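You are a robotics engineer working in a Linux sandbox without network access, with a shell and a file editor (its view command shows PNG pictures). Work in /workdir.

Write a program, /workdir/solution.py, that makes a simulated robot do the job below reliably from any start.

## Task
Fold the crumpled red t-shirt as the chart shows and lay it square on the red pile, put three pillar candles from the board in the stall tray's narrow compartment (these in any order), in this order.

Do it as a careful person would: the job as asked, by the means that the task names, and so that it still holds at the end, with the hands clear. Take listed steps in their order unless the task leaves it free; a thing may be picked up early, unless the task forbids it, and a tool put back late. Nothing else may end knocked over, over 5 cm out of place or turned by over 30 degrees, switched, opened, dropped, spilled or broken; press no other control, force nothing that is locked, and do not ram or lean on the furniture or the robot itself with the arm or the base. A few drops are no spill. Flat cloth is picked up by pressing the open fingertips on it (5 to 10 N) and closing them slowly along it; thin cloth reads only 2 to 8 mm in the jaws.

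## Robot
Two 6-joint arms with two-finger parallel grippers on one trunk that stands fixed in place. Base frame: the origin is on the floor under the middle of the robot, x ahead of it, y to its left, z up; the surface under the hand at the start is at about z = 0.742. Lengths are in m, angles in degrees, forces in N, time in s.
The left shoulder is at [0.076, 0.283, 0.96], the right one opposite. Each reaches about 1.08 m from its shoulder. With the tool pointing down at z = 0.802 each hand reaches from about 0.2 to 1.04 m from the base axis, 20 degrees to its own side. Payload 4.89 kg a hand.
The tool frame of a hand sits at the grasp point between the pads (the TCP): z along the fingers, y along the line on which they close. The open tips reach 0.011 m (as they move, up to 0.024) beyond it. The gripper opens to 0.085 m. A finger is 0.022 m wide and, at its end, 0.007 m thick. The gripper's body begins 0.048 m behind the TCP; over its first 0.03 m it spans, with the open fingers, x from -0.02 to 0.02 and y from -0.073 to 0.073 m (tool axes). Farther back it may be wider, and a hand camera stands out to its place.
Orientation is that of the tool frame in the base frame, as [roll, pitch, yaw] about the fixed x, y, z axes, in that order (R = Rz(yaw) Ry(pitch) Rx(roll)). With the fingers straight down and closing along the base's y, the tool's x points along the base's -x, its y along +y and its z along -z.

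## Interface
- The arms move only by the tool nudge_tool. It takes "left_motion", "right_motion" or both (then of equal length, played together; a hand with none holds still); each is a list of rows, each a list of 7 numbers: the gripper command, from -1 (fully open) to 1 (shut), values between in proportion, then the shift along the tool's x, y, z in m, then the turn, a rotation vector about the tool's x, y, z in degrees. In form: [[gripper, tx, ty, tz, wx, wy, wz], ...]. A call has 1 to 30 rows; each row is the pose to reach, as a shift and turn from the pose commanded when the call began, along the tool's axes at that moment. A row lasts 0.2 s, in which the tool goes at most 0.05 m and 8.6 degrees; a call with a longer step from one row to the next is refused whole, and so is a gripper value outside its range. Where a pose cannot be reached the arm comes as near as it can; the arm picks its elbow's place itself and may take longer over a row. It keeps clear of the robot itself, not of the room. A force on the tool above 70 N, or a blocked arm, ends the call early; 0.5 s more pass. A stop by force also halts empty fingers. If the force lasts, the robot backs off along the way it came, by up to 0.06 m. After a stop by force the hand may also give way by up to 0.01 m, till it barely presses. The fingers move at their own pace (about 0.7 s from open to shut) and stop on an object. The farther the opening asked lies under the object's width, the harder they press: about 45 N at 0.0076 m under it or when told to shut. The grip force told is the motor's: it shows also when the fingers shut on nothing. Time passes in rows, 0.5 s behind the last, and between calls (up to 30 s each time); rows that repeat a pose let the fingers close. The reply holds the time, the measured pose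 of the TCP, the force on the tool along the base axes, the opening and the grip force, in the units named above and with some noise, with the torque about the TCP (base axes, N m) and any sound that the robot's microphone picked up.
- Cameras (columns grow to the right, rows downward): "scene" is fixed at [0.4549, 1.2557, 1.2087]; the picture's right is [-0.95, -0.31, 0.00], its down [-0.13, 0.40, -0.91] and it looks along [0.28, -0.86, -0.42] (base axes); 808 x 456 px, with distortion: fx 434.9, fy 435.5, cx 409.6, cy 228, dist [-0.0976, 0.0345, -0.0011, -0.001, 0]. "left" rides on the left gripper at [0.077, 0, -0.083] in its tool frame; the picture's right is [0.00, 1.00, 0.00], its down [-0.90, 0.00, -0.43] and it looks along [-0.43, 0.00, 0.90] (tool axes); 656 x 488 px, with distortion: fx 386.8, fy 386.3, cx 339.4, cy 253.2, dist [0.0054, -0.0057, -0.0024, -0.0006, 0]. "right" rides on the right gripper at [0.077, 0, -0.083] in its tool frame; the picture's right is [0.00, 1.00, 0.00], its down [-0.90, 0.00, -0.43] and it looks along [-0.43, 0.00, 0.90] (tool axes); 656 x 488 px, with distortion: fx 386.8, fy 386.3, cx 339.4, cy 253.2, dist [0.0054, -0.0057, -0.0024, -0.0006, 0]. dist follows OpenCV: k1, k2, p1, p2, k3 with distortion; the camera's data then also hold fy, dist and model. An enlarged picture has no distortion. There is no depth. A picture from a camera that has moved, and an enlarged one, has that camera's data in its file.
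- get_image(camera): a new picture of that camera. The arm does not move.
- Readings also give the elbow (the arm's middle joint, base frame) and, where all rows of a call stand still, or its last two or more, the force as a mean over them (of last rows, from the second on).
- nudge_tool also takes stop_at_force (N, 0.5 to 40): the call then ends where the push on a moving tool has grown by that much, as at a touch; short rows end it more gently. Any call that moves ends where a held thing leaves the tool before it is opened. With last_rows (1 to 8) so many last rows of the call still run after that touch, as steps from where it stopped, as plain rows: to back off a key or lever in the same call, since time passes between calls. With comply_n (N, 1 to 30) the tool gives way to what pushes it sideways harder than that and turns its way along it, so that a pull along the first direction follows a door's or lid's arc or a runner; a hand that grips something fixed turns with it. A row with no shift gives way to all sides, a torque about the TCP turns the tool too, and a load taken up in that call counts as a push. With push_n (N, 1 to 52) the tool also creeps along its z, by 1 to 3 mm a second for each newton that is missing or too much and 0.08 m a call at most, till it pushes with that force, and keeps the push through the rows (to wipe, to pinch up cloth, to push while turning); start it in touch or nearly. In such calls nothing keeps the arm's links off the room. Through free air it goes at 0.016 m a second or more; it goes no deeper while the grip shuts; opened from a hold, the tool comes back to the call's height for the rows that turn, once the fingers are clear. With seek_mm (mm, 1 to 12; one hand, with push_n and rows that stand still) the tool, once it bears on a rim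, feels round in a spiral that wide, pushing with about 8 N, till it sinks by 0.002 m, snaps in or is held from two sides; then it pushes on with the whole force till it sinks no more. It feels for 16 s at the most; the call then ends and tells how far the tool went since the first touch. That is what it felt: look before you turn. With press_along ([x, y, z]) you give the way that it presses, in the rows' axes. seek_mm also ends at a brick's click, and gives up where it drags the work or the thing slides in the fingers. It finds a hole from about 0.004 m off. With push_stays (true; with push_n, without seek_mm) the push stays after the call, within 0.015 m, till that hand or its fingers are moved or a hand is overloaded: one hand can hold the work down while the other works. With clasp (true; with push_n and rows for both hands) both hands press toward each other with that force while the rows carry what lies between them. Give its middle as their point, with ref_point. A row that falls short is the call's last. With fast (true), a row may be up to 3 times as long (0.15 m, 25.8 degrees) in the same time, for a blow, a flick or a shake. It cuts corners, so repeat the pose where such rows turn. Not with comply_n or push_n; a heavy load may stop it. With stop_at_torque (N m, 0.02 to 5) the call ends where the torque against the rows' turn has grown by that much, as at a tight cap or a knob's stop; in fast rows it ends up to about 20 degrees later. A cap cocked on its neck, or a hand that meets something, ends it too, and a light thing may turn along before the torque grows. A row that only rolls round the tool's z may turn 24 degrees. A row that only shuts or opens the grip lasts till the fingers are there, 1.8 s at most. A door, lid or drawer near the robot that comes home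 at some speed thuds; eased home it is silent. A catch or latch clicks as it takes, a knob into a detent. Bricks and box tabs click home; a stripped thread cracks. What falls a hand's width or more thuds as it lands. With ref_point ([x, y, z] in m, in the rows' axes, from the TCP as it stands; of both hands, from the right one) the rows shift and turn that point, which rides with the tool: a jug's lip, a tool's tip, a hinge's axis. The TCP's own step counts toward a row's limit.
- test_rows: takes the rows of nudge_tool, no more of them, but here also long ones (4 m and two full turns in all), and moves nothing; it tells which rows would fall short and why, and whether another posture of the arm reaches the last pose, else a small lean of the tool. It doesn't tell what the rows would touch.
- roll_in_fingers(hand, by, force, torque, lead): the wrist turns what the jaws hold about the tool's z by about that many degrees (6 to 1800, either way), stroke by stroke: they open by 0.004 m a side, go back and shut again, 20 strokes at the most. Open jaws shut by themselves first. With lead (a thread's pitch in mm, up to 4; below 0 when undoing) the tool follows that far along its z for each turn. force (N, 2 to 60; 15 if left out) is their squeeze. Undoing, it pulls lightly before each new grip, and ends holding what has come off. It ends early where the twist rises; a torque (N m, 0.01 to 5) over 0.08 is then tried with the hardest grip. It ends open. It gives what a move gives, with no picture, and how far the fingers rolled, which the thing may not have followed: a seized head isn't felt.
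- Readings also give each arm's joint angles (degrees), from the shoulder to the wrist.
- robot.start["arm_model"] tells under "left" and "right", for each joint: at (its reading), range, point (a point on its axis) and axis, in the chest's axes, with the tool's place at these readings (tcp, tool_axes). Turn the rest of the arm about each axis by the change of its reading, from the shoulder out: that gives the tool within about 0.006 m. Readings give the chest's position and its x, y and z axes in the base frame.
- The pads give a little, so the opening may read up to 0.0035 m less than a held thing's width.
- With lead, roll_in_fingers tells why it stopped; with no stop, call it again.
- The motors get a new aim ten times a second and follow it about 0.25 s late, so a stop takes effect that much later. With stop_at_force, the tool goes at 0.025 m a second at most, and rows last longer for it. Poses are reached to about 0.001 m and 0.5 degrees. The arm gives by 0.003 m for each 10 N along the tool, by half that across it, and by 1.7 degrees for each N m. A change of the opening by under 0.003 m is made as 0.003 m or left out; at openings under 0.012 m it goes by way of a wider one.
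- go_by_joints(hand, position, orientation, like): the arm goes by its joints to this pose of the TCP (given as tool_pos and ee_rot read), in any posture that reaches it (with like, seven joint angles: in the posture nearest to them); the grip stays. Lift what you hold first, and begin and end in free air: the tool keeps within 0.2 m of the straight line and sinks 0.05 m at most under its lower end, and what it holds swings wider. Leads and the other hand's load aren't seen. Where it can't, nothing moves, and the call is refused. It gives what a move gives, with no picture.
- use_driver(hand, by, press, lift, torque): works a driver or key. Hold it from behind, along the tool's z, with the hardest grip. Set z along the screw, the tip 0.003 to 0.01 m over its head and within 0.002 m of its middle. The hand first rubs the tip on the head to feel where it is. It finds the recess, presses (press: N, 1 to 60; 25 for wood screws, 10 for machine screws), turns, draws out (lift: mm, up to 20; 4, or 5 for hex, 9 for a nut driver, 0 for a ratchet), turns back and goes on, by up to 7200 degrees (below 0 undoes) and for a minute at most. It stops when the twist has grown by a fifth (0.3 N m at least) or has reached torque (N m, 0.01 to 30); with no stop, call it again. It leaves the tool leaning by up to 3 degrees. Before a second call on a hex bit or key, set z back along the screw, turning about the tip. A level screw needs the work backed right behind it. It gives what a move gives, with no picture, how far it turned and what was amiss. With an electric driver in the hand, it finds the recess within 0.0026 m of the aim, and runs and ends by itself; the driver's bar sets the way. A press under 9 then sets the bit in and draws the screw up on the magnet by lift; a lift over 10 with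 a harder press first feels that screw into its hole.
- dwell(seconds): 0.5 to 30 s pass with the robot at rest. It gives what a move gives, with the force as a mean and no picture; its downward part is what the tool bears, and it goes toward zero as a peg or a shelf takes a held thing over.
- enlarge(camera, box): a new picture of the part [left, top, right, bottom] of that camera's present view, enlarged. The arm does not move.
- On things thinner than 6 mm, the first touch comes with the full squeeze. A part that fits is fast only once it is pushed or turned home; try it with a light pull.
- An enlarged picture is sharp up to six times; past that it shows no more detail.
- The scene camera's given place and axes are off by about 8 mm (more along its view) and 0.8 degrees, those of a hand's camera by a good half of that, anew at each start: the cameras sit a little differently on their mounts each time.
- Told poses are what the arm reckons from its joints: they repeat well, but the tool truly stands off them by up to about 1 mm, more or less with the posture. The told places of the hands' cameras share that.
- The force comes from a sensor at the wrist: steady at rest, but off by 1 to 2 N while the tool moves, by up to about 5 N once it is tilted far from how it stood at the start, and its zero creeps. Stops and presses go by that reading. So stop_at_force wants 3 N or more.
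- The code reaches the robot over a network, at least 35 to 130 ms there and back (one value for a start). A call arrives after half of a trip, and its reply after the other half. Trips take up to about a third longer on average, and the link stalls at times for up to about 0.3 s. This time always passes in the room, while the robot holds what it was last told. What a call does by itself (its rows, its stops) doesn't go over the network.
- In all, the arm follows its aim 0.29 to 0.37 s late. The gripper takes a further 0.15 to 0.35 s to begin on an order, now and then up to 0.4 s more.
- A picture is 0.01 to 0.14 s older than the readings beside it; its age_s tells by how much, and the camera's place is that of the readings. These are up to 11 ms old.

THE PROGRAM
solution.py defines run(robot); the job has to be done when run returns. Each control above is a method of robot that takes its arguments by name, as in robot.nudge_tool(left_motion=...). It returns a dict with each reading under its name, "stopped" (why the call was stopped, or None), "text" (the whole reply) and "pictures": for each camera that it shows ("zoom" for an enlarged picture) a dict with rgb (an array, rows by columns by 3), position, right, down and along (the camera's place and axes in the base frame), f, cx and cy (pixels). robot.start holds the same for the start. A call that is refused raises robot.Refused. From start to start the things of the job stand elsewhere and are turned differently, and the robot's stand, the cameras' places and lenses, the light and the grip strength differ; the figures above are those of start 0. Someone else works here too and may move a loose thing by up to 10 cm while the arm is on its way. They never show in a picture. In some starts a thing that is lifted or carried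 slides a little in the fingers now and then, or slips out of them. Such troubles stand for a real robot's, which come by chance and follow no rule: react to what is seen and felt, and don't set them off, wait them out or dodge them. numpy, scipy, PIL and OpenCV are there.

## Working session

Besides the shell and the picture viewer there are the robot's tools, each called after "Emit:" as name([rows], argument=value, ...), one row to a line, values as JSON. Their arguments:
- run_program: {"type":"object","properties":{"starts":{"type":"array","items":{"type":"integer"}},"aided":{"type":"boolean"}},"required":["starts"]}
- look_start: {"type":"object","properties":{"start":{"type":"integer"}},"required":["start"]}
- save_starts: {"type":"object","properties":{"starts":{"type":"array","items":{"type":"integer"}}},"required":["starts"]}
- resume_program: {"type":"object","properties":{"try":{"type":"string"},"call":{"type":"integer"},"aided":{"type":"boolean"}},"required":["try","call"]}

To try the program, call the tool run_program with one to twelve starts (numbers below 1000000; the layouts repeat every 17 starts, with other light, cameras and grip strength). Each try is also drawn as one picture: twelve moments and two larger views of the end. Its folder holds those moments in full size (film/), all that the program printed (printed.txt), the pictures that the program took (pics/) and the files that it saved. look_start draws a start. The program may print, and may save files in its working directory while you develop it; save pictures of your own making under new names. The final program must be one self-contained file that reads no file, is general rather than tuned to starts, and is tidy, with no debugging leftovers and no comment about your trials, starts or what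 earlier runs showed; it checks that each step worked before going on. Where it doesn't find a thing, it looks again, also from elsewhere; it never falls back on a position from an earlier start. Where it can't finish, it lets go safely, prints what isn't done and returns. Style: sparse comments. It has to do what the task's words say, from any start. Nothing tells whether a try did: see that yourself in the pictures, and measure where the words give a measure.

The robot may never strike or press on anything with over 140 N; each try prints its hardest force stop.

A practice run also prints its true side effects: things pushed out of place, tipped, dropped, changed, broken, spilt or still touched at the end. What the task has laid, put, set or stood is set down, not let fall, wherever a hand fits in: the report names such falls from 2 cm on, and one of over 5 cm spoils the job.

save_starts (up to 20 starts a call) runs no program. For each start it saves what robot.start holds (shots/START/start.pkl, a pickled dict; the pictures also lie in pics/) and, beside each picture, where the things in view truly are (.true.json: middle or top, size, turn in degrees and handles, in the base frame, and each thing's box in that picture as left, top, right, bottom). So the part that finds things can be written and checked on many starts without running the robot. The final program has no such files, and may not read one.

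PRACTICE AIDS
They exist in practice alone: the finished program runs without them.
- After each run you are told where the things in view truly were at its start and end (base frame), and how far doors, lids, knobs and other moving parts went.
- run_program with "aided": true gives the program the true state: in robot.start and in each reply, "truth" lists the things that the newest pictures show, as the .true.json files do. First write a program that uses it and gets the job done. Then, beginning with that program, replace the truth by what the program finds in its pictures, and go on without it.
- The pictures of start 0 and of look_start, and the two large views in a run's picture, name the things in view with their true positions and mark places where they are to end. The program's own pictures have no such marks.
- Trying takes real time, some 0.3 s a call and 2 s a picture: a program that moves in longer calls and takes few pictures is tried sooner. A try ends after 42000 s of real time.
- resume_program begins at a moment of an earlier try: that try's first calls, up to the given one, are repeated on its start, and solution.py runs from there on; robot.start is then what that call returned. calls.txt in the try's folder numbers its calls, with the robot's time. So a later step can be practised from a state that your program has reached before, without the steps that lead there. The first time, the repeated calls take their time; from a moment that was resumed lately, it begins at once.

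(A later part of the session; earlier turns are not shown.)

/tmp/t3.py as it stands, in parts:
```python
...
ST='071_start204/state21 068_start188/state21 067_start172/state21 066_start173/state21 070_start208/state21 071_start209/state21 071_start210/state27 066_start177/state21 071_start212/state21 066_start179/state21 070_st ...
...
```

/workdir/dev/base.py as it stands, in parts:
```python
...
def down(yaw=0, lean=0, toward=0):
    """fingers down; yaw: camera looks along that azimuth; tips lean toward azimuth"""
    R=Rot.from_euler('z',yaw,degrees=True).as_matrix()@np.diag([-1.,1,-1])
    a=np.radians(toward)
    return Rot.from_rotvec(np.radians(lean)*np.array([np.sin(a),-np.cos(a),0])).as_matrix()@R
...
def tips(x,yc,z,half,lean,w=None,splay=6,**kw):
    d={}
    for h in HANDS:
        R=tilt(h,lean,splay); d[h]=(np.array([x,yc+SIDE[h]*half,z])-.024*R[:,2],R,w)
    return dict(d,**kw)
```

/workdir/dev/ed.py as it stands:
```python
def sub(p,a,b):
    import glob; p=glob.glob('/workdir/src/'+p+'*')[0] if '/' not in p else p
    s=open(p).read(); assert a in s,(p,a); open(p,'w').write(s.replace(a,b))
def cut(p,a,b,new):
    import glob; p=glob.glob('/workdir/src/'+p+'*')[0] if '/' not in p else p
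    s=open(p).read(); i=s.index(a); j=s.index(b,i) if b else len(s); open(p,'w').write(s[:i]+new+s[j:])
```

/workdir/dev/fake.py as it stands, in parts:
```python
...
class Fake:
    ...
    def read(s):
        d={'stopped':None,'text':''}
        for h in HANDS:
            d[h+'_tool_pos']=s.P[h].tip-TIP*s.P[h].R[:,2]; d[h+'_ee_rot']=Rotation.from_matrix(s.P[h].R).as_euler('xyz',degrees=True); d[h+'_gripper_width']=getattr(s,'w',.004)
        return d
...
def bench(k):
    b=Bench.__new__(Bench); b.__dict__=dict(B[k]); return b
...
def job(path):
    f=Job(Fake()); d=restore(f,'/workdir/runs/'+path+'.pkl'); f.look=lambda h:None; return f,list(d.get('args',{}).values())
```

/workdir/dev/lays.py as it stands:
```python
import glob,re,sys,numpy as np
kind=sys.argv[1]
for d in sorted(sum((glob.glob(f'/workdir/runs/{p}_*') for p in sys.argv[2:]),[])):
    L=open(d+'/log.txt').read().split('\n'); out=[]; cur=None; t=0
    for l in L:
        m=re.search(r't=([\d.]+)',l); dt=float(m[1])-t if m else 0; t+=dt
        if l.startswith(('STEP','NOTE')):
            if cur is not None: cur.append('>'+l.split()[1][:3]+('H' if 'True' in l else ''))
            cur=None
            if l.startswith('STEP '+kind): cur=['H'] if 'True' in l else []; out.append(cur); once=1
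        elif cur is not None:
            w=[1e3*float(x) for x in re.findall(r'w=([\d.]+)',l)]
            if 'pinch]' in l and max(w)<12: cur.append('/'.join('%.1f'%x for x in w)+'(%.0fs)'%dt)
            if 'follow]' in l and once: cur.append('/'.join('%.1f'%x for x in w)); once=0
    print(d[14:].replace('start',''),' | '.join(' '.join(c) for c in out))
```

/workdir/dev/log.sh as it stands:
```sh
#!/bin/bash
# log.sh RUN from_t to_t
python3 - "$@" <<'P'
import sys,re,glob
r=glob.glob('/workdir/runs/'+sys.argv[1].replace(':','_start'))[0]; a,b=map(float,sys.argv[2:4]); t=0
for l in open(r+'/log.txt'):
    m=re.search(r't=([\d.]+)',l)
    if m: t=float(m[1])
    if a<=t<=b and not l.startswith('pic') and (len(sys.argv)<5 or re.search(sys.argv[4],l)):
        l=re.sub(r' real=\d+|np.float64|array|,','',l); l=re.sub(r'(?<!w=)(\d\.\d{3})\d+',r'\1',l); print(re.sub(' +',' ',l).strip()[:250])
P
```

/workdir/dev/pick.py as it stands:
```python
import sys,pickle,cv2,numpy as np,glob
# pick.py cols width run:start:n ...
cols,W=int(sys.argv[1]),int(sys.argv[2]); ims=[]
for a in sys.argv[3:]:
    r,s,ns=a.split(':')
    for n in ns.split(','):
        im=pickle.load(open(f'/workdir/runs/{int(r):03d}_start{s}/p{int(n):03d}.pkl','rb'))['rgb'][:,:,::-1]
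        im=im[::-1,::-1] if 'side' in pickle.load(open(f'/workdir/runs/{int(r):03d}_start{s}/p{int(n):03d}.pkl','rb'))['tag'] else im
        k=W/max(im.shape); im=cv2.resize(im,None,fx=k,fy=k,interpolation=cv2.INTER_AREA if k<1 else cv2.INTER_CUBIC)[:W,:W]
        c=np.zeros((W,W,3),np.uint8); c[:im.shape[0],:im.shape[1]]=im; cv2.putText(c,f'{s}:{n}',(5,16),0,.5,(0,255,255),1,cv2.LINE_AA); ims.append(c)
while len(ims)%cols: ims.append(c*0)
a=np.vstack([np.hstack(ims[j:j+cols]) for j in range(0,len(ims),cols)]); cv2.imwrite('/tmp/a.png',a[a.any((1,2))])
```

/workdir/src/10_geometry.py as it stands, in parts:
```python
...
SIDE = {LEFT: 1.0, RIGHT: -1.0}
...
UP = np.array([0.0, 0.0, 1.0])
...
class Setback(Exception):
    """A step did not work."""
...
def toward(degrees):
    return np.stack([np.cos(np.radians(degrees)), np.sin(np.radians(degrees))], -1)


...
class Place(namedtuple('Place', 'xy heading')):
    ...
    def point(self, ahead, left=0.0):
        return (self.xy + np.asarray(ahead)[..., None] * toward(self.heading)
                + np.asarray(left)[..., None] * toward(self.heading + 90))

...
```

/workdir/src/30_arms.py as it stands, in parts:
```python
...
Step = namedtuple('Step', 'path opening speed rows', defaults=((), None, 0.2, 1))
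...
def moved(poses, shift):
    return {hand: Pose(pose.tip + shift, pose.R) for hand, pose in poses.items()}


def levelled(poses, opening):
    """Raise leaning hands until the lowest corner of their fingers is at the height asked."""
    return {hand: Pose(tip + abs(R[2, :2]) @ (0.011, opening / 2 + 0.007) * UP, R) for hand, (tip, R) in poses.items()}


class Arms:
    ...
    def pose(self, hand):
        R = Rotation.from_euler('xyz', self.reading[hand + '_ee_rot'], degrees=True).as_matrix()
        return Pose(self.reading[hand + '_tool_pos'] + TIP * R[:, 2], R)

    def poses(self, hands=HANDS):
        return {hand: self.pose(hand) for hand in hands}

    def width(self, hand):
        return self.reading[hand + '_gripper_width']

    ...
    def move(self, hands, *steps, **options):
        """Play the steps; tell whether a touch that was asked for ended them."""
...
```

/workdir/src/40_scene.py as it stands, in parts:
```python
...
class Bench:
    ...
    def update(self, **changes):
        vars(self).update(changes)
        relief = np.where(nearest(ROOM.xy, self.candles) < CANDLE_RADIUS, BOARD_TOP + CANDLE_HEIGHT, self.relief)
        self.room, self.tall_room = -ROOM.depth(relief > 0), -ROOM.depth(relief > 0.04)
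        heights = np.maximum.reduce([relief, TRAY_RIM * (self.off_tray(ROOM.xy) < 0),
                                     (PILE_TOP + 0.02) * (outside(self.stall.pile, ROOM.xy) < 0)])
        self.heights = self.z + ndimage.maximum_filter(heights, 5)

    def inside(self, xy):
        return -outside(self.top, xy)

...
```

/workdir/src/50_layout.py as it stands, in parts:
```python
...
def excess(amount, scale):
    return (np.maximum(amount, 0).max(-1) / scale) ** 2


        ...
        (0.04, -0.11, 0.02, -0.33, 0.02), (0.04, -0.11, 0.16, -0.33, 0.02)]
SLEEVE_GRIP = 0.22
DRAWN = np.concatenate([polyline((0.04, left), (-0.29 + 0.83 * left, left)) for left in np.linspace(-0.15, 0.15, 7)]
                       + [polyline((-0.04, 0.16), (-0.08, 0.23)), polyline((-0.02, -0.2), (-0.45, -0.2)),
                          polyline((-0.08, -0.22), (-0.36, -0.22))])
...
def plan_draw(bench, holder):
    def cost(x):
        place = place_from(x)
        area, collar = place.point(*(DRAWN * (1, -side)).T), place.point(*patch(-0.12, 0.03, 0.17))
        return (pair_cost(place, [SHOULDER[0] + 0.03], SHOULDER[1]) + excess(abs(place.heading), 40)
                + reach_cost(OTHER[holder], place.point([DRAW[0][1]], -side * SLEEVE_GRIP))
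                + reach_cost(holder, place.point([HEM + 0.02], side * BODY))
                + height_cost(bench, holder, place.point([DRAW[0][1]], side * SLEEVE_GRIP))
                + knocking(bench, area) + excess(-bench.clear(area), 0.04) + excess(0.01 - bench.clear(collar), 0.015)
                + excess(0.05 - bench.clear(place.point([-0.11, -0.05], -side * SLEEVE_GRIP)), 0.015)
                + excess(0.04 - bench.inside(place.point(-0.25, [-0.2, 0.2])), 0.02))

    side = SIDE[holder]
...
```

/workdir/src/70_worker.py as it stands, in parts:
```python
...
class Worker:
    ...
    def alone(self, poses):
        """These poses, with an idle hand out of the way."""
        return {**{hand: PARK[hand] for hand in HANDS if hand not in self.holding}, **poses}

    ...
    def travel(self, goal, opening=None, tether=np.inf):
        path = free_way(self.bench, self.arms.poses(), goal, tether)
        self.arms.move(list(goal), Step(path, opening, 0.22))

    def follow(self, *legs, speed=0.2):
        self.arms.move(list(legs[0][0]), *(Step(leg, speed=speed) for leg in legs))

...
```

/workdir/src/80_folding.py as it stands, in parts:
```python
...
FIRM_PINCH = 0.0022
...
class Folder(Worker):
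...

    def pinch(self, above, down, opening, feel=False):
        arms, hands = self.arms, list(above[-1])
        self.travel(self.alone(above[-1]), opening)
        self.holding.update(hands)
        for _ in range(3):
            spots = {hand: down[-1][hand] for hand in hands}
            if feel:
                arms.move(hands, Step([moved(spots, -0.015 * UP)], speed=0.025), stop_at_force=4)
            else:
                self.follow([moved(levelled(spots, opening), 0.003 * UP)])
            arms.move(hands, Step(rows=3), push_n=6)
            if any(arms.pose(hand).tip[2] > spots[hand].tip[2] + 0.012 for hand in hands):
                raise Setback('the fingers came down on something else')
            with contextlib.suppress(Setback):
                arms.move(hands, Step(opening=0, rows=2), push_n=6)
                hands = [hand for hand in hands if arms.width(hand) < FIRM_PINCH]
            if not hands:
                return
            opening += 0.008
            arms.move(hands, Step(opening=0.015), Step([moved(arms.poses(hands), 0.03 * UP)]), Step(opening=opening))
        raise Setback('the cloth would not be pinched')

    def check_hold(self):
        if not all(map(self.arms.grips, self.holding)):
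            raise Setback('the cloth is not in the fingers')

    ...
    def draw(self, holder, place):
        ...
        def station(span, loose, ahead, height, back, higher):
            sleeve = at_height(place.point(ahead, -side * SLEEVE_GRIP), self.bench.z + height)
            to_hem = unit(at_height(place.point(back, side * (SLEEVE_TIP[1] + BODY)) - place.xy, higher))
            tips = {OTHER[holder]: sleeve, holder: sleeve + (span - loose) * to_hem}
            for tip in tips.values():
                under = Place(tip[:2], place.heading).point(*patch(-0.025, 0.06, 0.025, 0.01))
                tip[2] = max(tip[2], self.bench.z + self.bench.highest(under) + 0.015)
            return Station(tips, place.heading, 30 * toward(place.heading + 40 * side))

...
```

View /tmp/a.png

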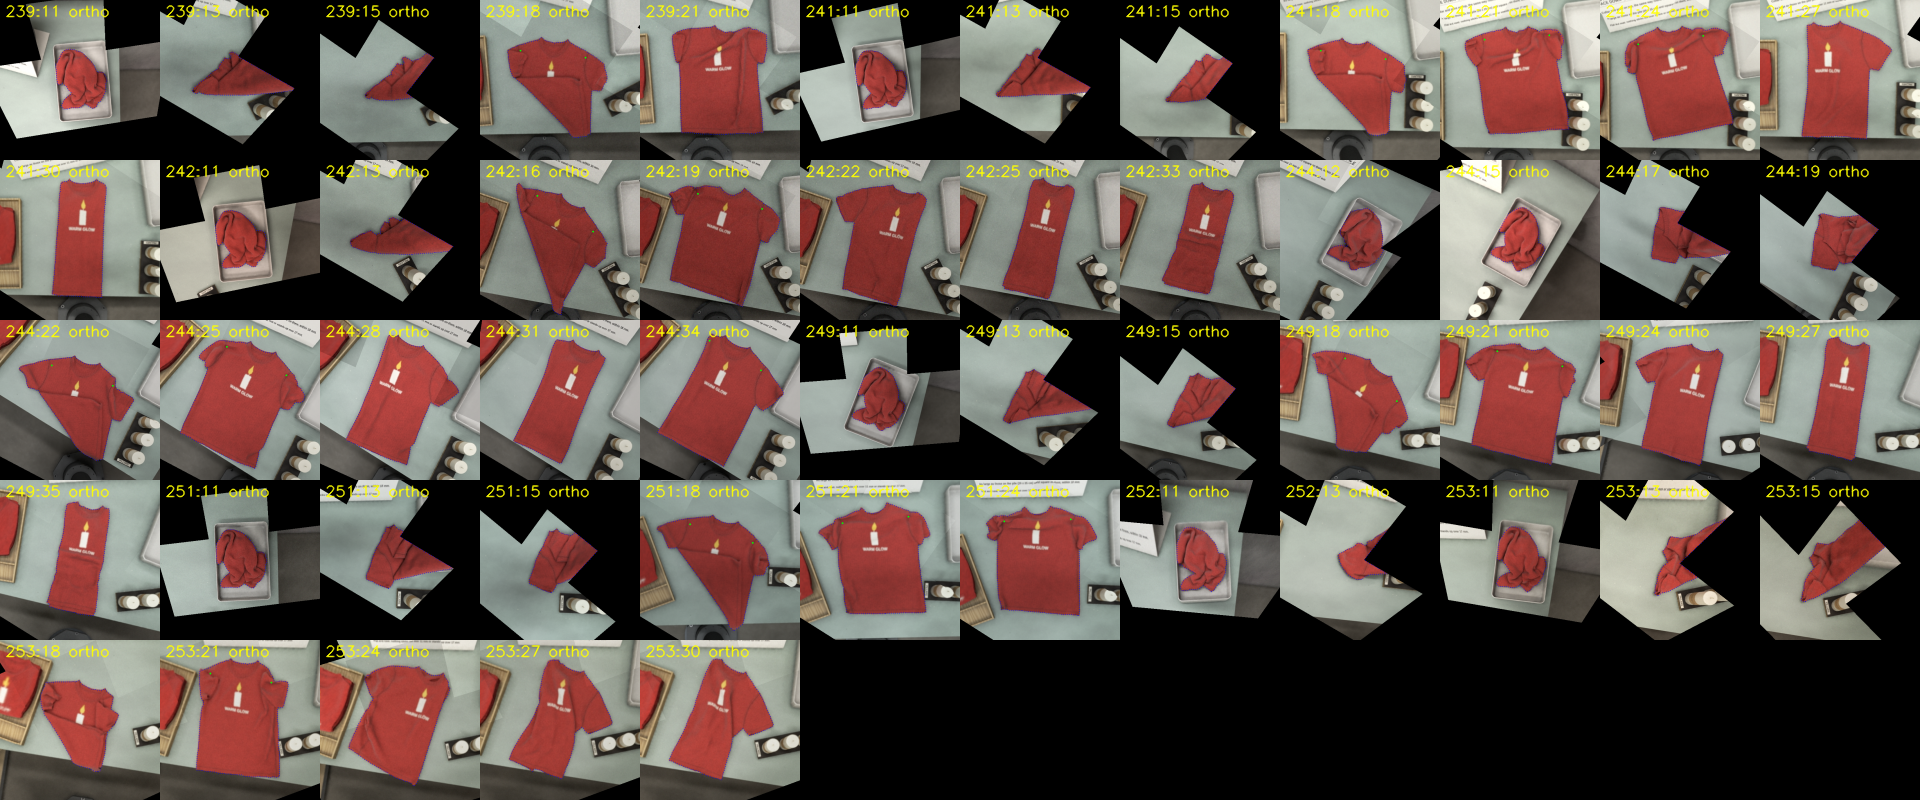

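```bash
cd /workdir && ls runs/074_start252/film; python3 - <<'E'
import glob,cv2,numpy as np,pickle
fs=sorted(glob.glob('/workdir/runs/074_start252/film/*'))
ims=[cv2.resize(cv2.imread(f),(600,400)) for f in fs[8:12]]+[cv2.resize(pickle.load(open('/workdir/runs/074_start252/p%03d.pkl'%n,'rb'))['rgb'][:,:,::-1],(600,400)) for n in (12,14)]
cv2.imwrite('/tmp/a.png',np.vstack([np.hstack(ims[:3]),np.hstack(ims[3:])]))
E
cat > /tmp/o.py <<'E'
exec(open('/tmp/t3.py').read().split("if __name__")[0])
for k in range(17):
    f,_=job(ST[k]); b=f.bench; print(k,end=' ')
    for h in HANDS:
        D=plan_draw(b,h); s=SIDE[h]; print(h[0],round(D.heading),'inside hem %.2f mid %.2f sleeve %.2f free %.2f'%tuple(b.inside(D.point([-.435,-.27,-.11,-.47],s*np.array([.2,0,-.22,-.15])))),end=' | ')
    print()
E
python3 /tmp/o.py
```

```text
00_0s.png
01_7s.png
02_23s.png
03_32s.png
04_49s.png
05_55s.png
06_69s.png
07_77s.png
08_83s.png
09_94s.png
10_112s.png
11_117s.png
0 l -10 inside hem -0.09 mid 0.09 sleeve 0.27 free -0.10 | r -41 inside hem -0.07 mid 0.16 sleeve 0.41 free 0.06 | 
1 l 8 inside hem -0.03 mid 0.16 sleeve 0.29 free -0.02 | r -10 inside hem -0.03 mid 0.17 sleeve 0.36 free -0.00 | 
2 l 17 inside hem -0.13 mid 0.11 sleeve 0.32 free 0.02 | r -16 inside hem -0.12 mid 0.05 sleeve 0.22 free -0.14 | 
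3 l 23 inside hem -0.06 mid 0.17 sleeve 0.30 free 0.05 | r -9 inside hem -0.04 mid 0.15 sleeve 0.34 free -0.02 | 
4 l 21 inside hem -0.10 mid 0.14 sleeve 0.34 free 0.05 | r -28 inside hem -0.01 mid 0.21 sleeve 0.40 free 0.06 | 
5 l 0 inside hem -0.09 mid 0.17 sleeve 0.36 free 0.13 | r -28 inside hem -0.03 mid 0.07 sleeve 0.17 free -0.16 | 
6 l -4 inside hem -0.07 mid 0.17 sleeve 0.31 free 0.07 | r -17 inside hem -0.03 mid 0.07 sleeve 0.17 free -0.16 | 
7 l 23 inside hem -0.02 mid 0.19 sleeve 0.29 free 0.03 | r -23 inside hem -0.03 mid 0.22 sleeve 0.35 free 0.12 | 
8 l -16 inside hem -0.04 mid 0.07 sleeve 0.17 free -0.16 | r -13 inside hem -0.08 mid 0.12 sleeve 0.32 free -0.05 | 
9 l 11 inside hem -0.13 mid 0.10 sleeve 0.34 free -0.01 | r -13 inside hem -0.07 mid 0.09 sleeve 0.25 free -0.11 | 
10 l 0 inside hem -0.11 mid 0.14 sleeve 0.30 free 0.04 | r -30 inside hem -0.15 mid 0.01 sleeve 0.17 free -0.19 | 
11 l 0 inside hem -0.11 mid 0.09 sleeve 0.30 free -0.06 | r -34 inside hem -0.13 mid 0.09 sleeve 0.32 free -0.04 | 
12 l 12 inside hem -0.01 mid 0.22 sleeve 0.28 free 0.10 | r -43 inside hem -0.04 mid 0.20 sleeve 0.37 free 0.11 | 
13 l 17 inside hem -0.02 mid 0.20 sleeve 0.30 free 0.04 | r -14 inside hem -0.02 mid 0.19 sleeve 0.41 free 0.04 | 
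14 l -1 inside hem -0.07 mid 0.11 sleeve 0.29 free -0.08 | r -6 inside hem -0.14 mid 0.02 sleeve 0.18 free -0.18 | 
15 l 13 inside hem -0.14 mid 0.09 sleeve 0.32 free -0.04 | r -19 inside hem -0.15 mid 0.05 sleeve 0.25 free -0.12 | 
16 l 24 inside hem -0.03 mid 0.16 sleeve 0.30 free -0.01 | r 0 inside hem -0.04 mid 0.17 sleeve 0.38 free 0.01 | 
```

View /tmp/a.png

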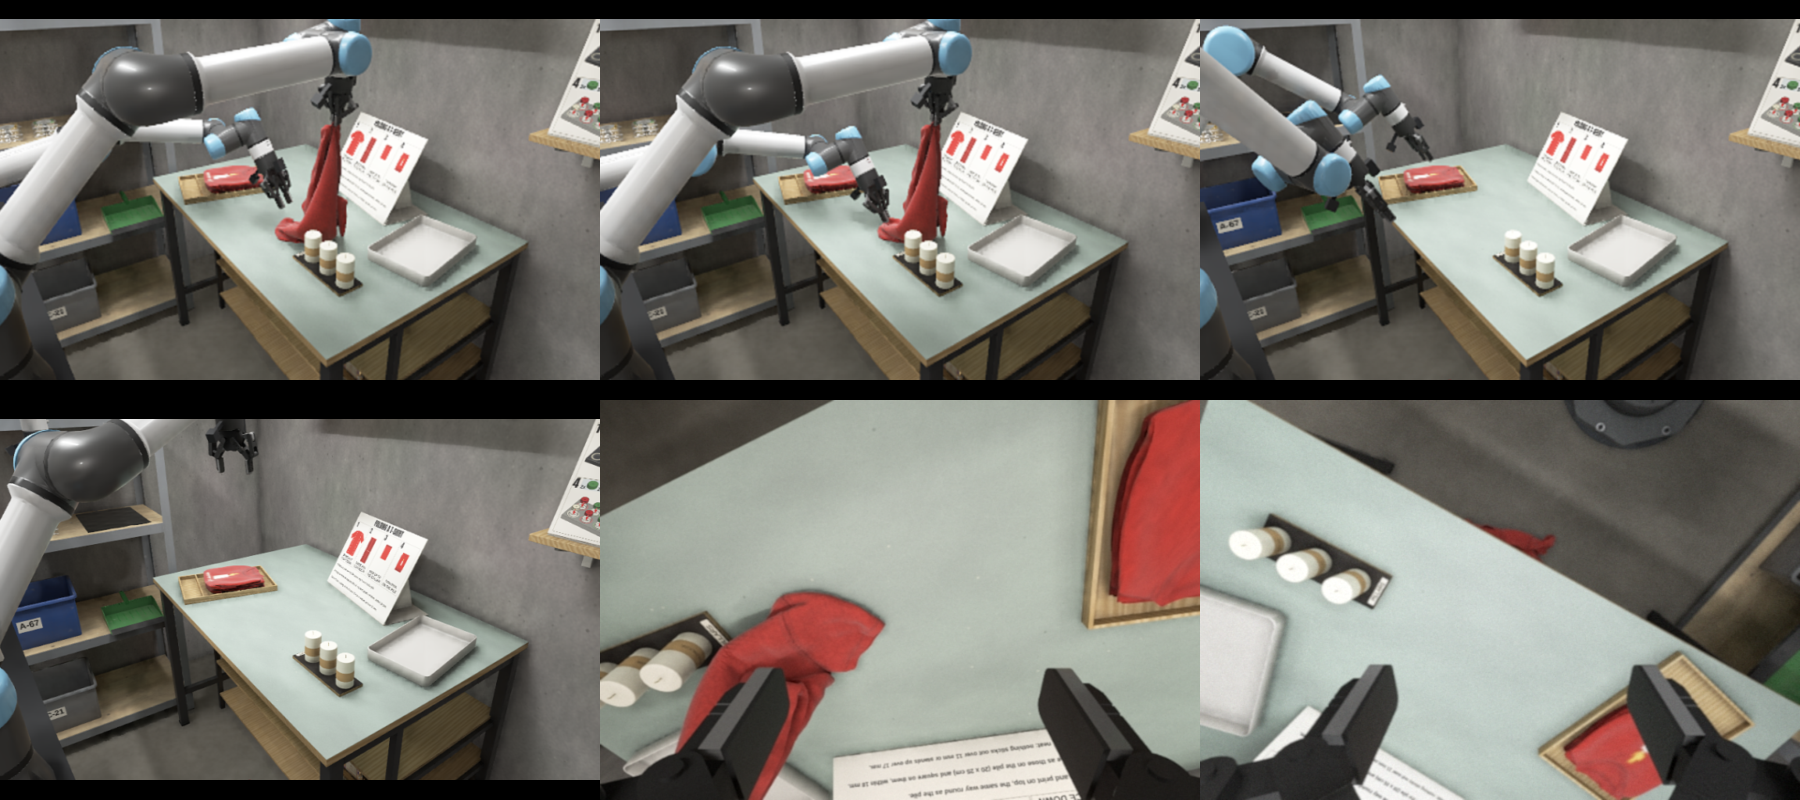

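```bash
cd /workdir && python3 - <<'E'
exec(open('dev/ed.py').read())
sub('50',"""                + excess(0.04 - bench.inside(place.point(-0.25, [-0.2, 0.2])), 0.02))""","""                + excess(0.04 - bench.inside(place.point(-0.25, [-0.2, 0.2])), 0.02)
                + excess(-0.03 - bench.inside(place.point([-0.435], side * 0.2)), 0.03))""")
sub('50',"SLEEVE_GRIP = 0.22\n","SLEEVE_GRIP = 0.22\nOVERHANG = 0.06  # the most that a corner may hang over the table's edge\n")
sub('80',"""            for tip in tips.values():
""","""            for tip in tips.values():
                tip[:2] += max(-OVERHANG - self.bench.inside(tip), 0) * toward(place.heading)
""")
cut('80',"    def pinch(","    def check_hold",'''    def pinch(self, above, down, opening, feel=False):
        """Flat cloth is pinched firmly and slowly, to gather all its layers; a heap is felt for and nipped."""
        arms, hands, push = self.arms, list(above[-1]), 6 if feel else 9.5
        self.travel(self.alone(above[-1]), opening)
        self.holding.update(hands)
        for _ in range(3):
            spots = {hand: down[-1][hand] for hand in hands}
            if feel:
                arms.move(hands, Step([moved(spots, -0.015 * UP)], speed=0.025), stop_at_force=4)
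            else:
                self.follow([moved(levelled(spots, opening), 0.003 * UP)])
            arms.move(hands, Step(rows=3), push_n=push)
            if any(arms.pose(hand).tip[2] > spots[hand].tip[2] + 0.012 for hand in hands):
                raise Setback('the fingers came down on something else')
            closing = [] if feel else [Step(opening=gap) for gap in np.arange(opening - 0.004, 0.013, -0.004)]
            with contextlib.suppress(Setback):
                arms.move(hands, *closing, Step(opening=0, rows=2), push_n=push)
                hands = [hand for hand in hands if arms.width(hand) < FIRM_PINCH]
            if not hands:
                return
            opening += 0.008
            arms.move(hands, Step(opening=0.015), Step([moved(arms.poses(hands), 0.03 * UP)]), Step(opening=opening))
        raise Setback('the cloth would not be pinched')

''')
E
sed -i "s/print(h\[0\],round(D.heading)/print(h[0],D.xy.round(2),round(D.heading)/" /tmp/o.py; python3 /tmp/o.py; dev/log.sh 074:244 190 226 'flat|print|creases'; python3 dev/lays.py lay_out 074; dev/log.sh 074:248 218 250 | cut -c1-190; python3 dev/pick.py 4 450 74:244:31 74:239:21 74:251:21 74:253:18,21,24,27,30
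```

```text
0 l [0.87 0.32] -12 inside hem -0.08 mid 0.09 sleeve 0.26 free -0.10 | r [0.92 0.28] -37 inside hem -0.06 mid 0.17 sleeve 0.40 free 0.04 | 
1 l [0.83 0.07] 8 inside hem -0.03 mid 0.16 sleeve 0.29 free -0.02 | r [0.84 0.01] -10 inside hem -0.03 mid 0.17 sleeve 0.37 free -0.00 | 
2 l [ 0.94 -0.18] 26 inside hem -0.09 mid 0.16 sleeve 0.28 free 0.10 | r [ 0.93 -0.18] -7 inside hem -0.05 mid 0.09 sleeve 0.23 free -0.12 | 
3 l [0.79 0.12] 21 inside hem -0.03 mid 0.19 sleeve 0.30 free 0.06 | r [0.78 0.05] -12 inside hem -0.04 mid 0.16 sleeve 0.36 free -0.00 | 
4 l [0.84 0.1 ] 12 inside hem -0.04 mid 0.19 sleeve 0.35 free 0.06 | r [ 0.85 -0.  ] -28 inside hem -0.01 mid 0.21 sleeve 0.40 free 0.06 | 
5 l [ 0.84 -0.1 ] 2 inside hem -0.04 mid 0.22 sleeve 0.30 free 0.09 | r [0.83 0.  ] -28 inside hem -0.03 mid 0.07 sleeve 0.17 free -0.16 | 
6 l [0.89 0.05] -4 inside hem -0.04 mid 0.20 sleeve 0.31 free 0.10 | r [0.78 0.08] -17 inside hem -0.03 mid 0.07 sleeve 0.17 free -0.16 | 
7 l [0.77 0.05] 23 inside hem -0.02 mid 0.19 sleeve 0.29 free 0.03 | r [0.78 0.01] -23 inside hem -0.03 mid 0.22 sleeve 0.35 free 0.12 | 
8 l [0.73 0.4 ] -17 inside hem -0.03 mid 0.08 sleeve 0.17 free -0.16 | r [0.82 0.34] -19 inside hem -0.04 mid 0.18 sleeve 0.39 free 0.03 | 
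9 l [ 0.93 -0.24] 31 inside hem -0.05 mid 0.21 sleeve 0.29 free 0.09 | r [ 0.9  -0.22] -13 inside hem -0.07 mid 0.09 sleeve 0.25 free -0.11 | 
10 l [ 0.9  -0.08] 6 inside hem -0.03 mid 0.22 sleeve 0.28 free 0.12 | r [0.81 0.01] -18 inside hem -0.07 mid 0.05 sleeve 0.16 free -0.18 | 
11 l [0.92 0.01] 4 inside hem -0.04 mid 0.18 sleeve 0.32 free 0.03 | r [ 0.9  -0.05] -26 inside hem -0.04 mid 0.16 sleeve 0.37 free 0.00 | 
12 l [0.77 0.03] 12 inside hem -0.01 mid 0.22 sleeve 0.28 free 0.10 | r [0.75 0.05] -39 inside hem -0.03 mid 0.21 sleeve 0.37 free 0.10 | 
13 l [0.77 0.05] 17 inside hem -0.02 mid 0.20 sleeve 0.30 free 0.04 | r [0.77 0.05] -14 inside hem -0.02 mid 0.19 sleeve 0.41 free 0.04 | 
14 l [ 0.93 -0.01] 8 inside hem -0.05 mid 0.16 sleeve 0.33 free -0.00 | r [ 0.92 -0.04] -15 inside hem -0.05 mid 0.15 sleeve 0.34 free -0.03 | 
15 l [ 0.94 -0.19] 26 inside hem -0.09 mid 0.16 sleeve 0.29 free 0.08 | r [ 0.91 -0.18] -13 inside hem -0.10 mid 0.08 sleeve 0.25 free -0.11 | 
16 l [0.77 0.03] 24 inside hem -0.03 mid 0.16 sleeve 0.30 free -0.01 | r [0.78 0.06] 0 inside hem -0.03 mid 0.18 sleeve 0.39 free 0.02 | 
flat (([0.93 0.03]) -22) [1] [] q80 0.010 max 0.014 off [0.012 0.006] 2.0 ext [ 0.001 -0.487 0.099 -0.259] [1 1]
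print [-0.169 0.01 ] 1.5 856
flat None [1 -1] [] q80 0.023 max 0.037 off [0. 0.] 0.0 ext [ 0.001 -0.491 0.134 -0.095] [0 1]
print [-0.17 0.007] 1.2 873
flat (([ 0.911 -0.023]) -24) [1 -1] [-1] q80 0.011 max 0.015 off [0.002 0.025] -0.7 ext [-0.001 -0.493 0.108 -0.125] [1 0]
print [-0.172 -0.02 ] 1.8 873
074_239 30.7/30.0 2.3/4.0(6s) >unf
074_240 29.6/30.4 3.2/4.0(6s) >tucH
074_241 30.0/29.6 3.6/4.0(6s) >lay | 30.0/30.0 3.6/4.0(6s) >tucH
074_242 30.1/30.4 2.4/3.5(6s) >tucH
074_244 29.7/30.0 3.2/4.3(6s) >tuc
074_247 29.6/29.6 3.6/3.2(6s) >tucH
074_248 30.0/30.5 2.7/4.7(6s) >tuc
074_249 29.6/30.4 2.4/4.4(6s) >tuc
074_250 30.0/30.5 3.6/3.6(6s) >tuc
074_251 30.4/29.9 3.2/4.1(6s) >lay | 29.9/29.9 4.4/4.1(6s) >unf
074_252 
074_253 30.0/30.5 4.1/3.2(6s) >tucH
[main/follow] t=218.7 l: p=[0.748 0.052 0.773] F=[0.5 0.4 1.6] w=0.0465 r: p=[0.674 -0.070 0.773] F=[-0.2 0.2 -0.6] w=0.0465
[main] t=220.1 l: p=[0.748 0.052 0.768] F=[-0.08 0.62 1.9] w=0.0465 r: p=[0.674 -0.071 0.767] F=[-1.23 -0.74 7.04] w=0.0475
[main] t=228.7 l: p=[0.749 0.052 0.770] F=[0.73 -0.47 10.22] w=0.0073 r: p=[0.674 -0.070 0.770] F=[-0.61 -0.36 10.35] w=0.0067
film 28 pinched
[main] t=231.9 l: p=[0.748 0.052 0.766] F=[0.24 0.8 8.79] w=0.0473 r: p=[0.674 -0.070 0.767] F=[-0.31 0.36 8.24] w=0.0467
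[main] t=239.7 l: p=[0.749 0.053 0.77] F=[0.44 -0.98 10.41] w=0.0065 r: p=[0.674 -0.070 0.77] F=[-0.59 0.75 10.4] w=0.008
film 29 pinched
PINCH 0 0.046 10 1 0.072 7.3 6.7 6.5 8.0
```

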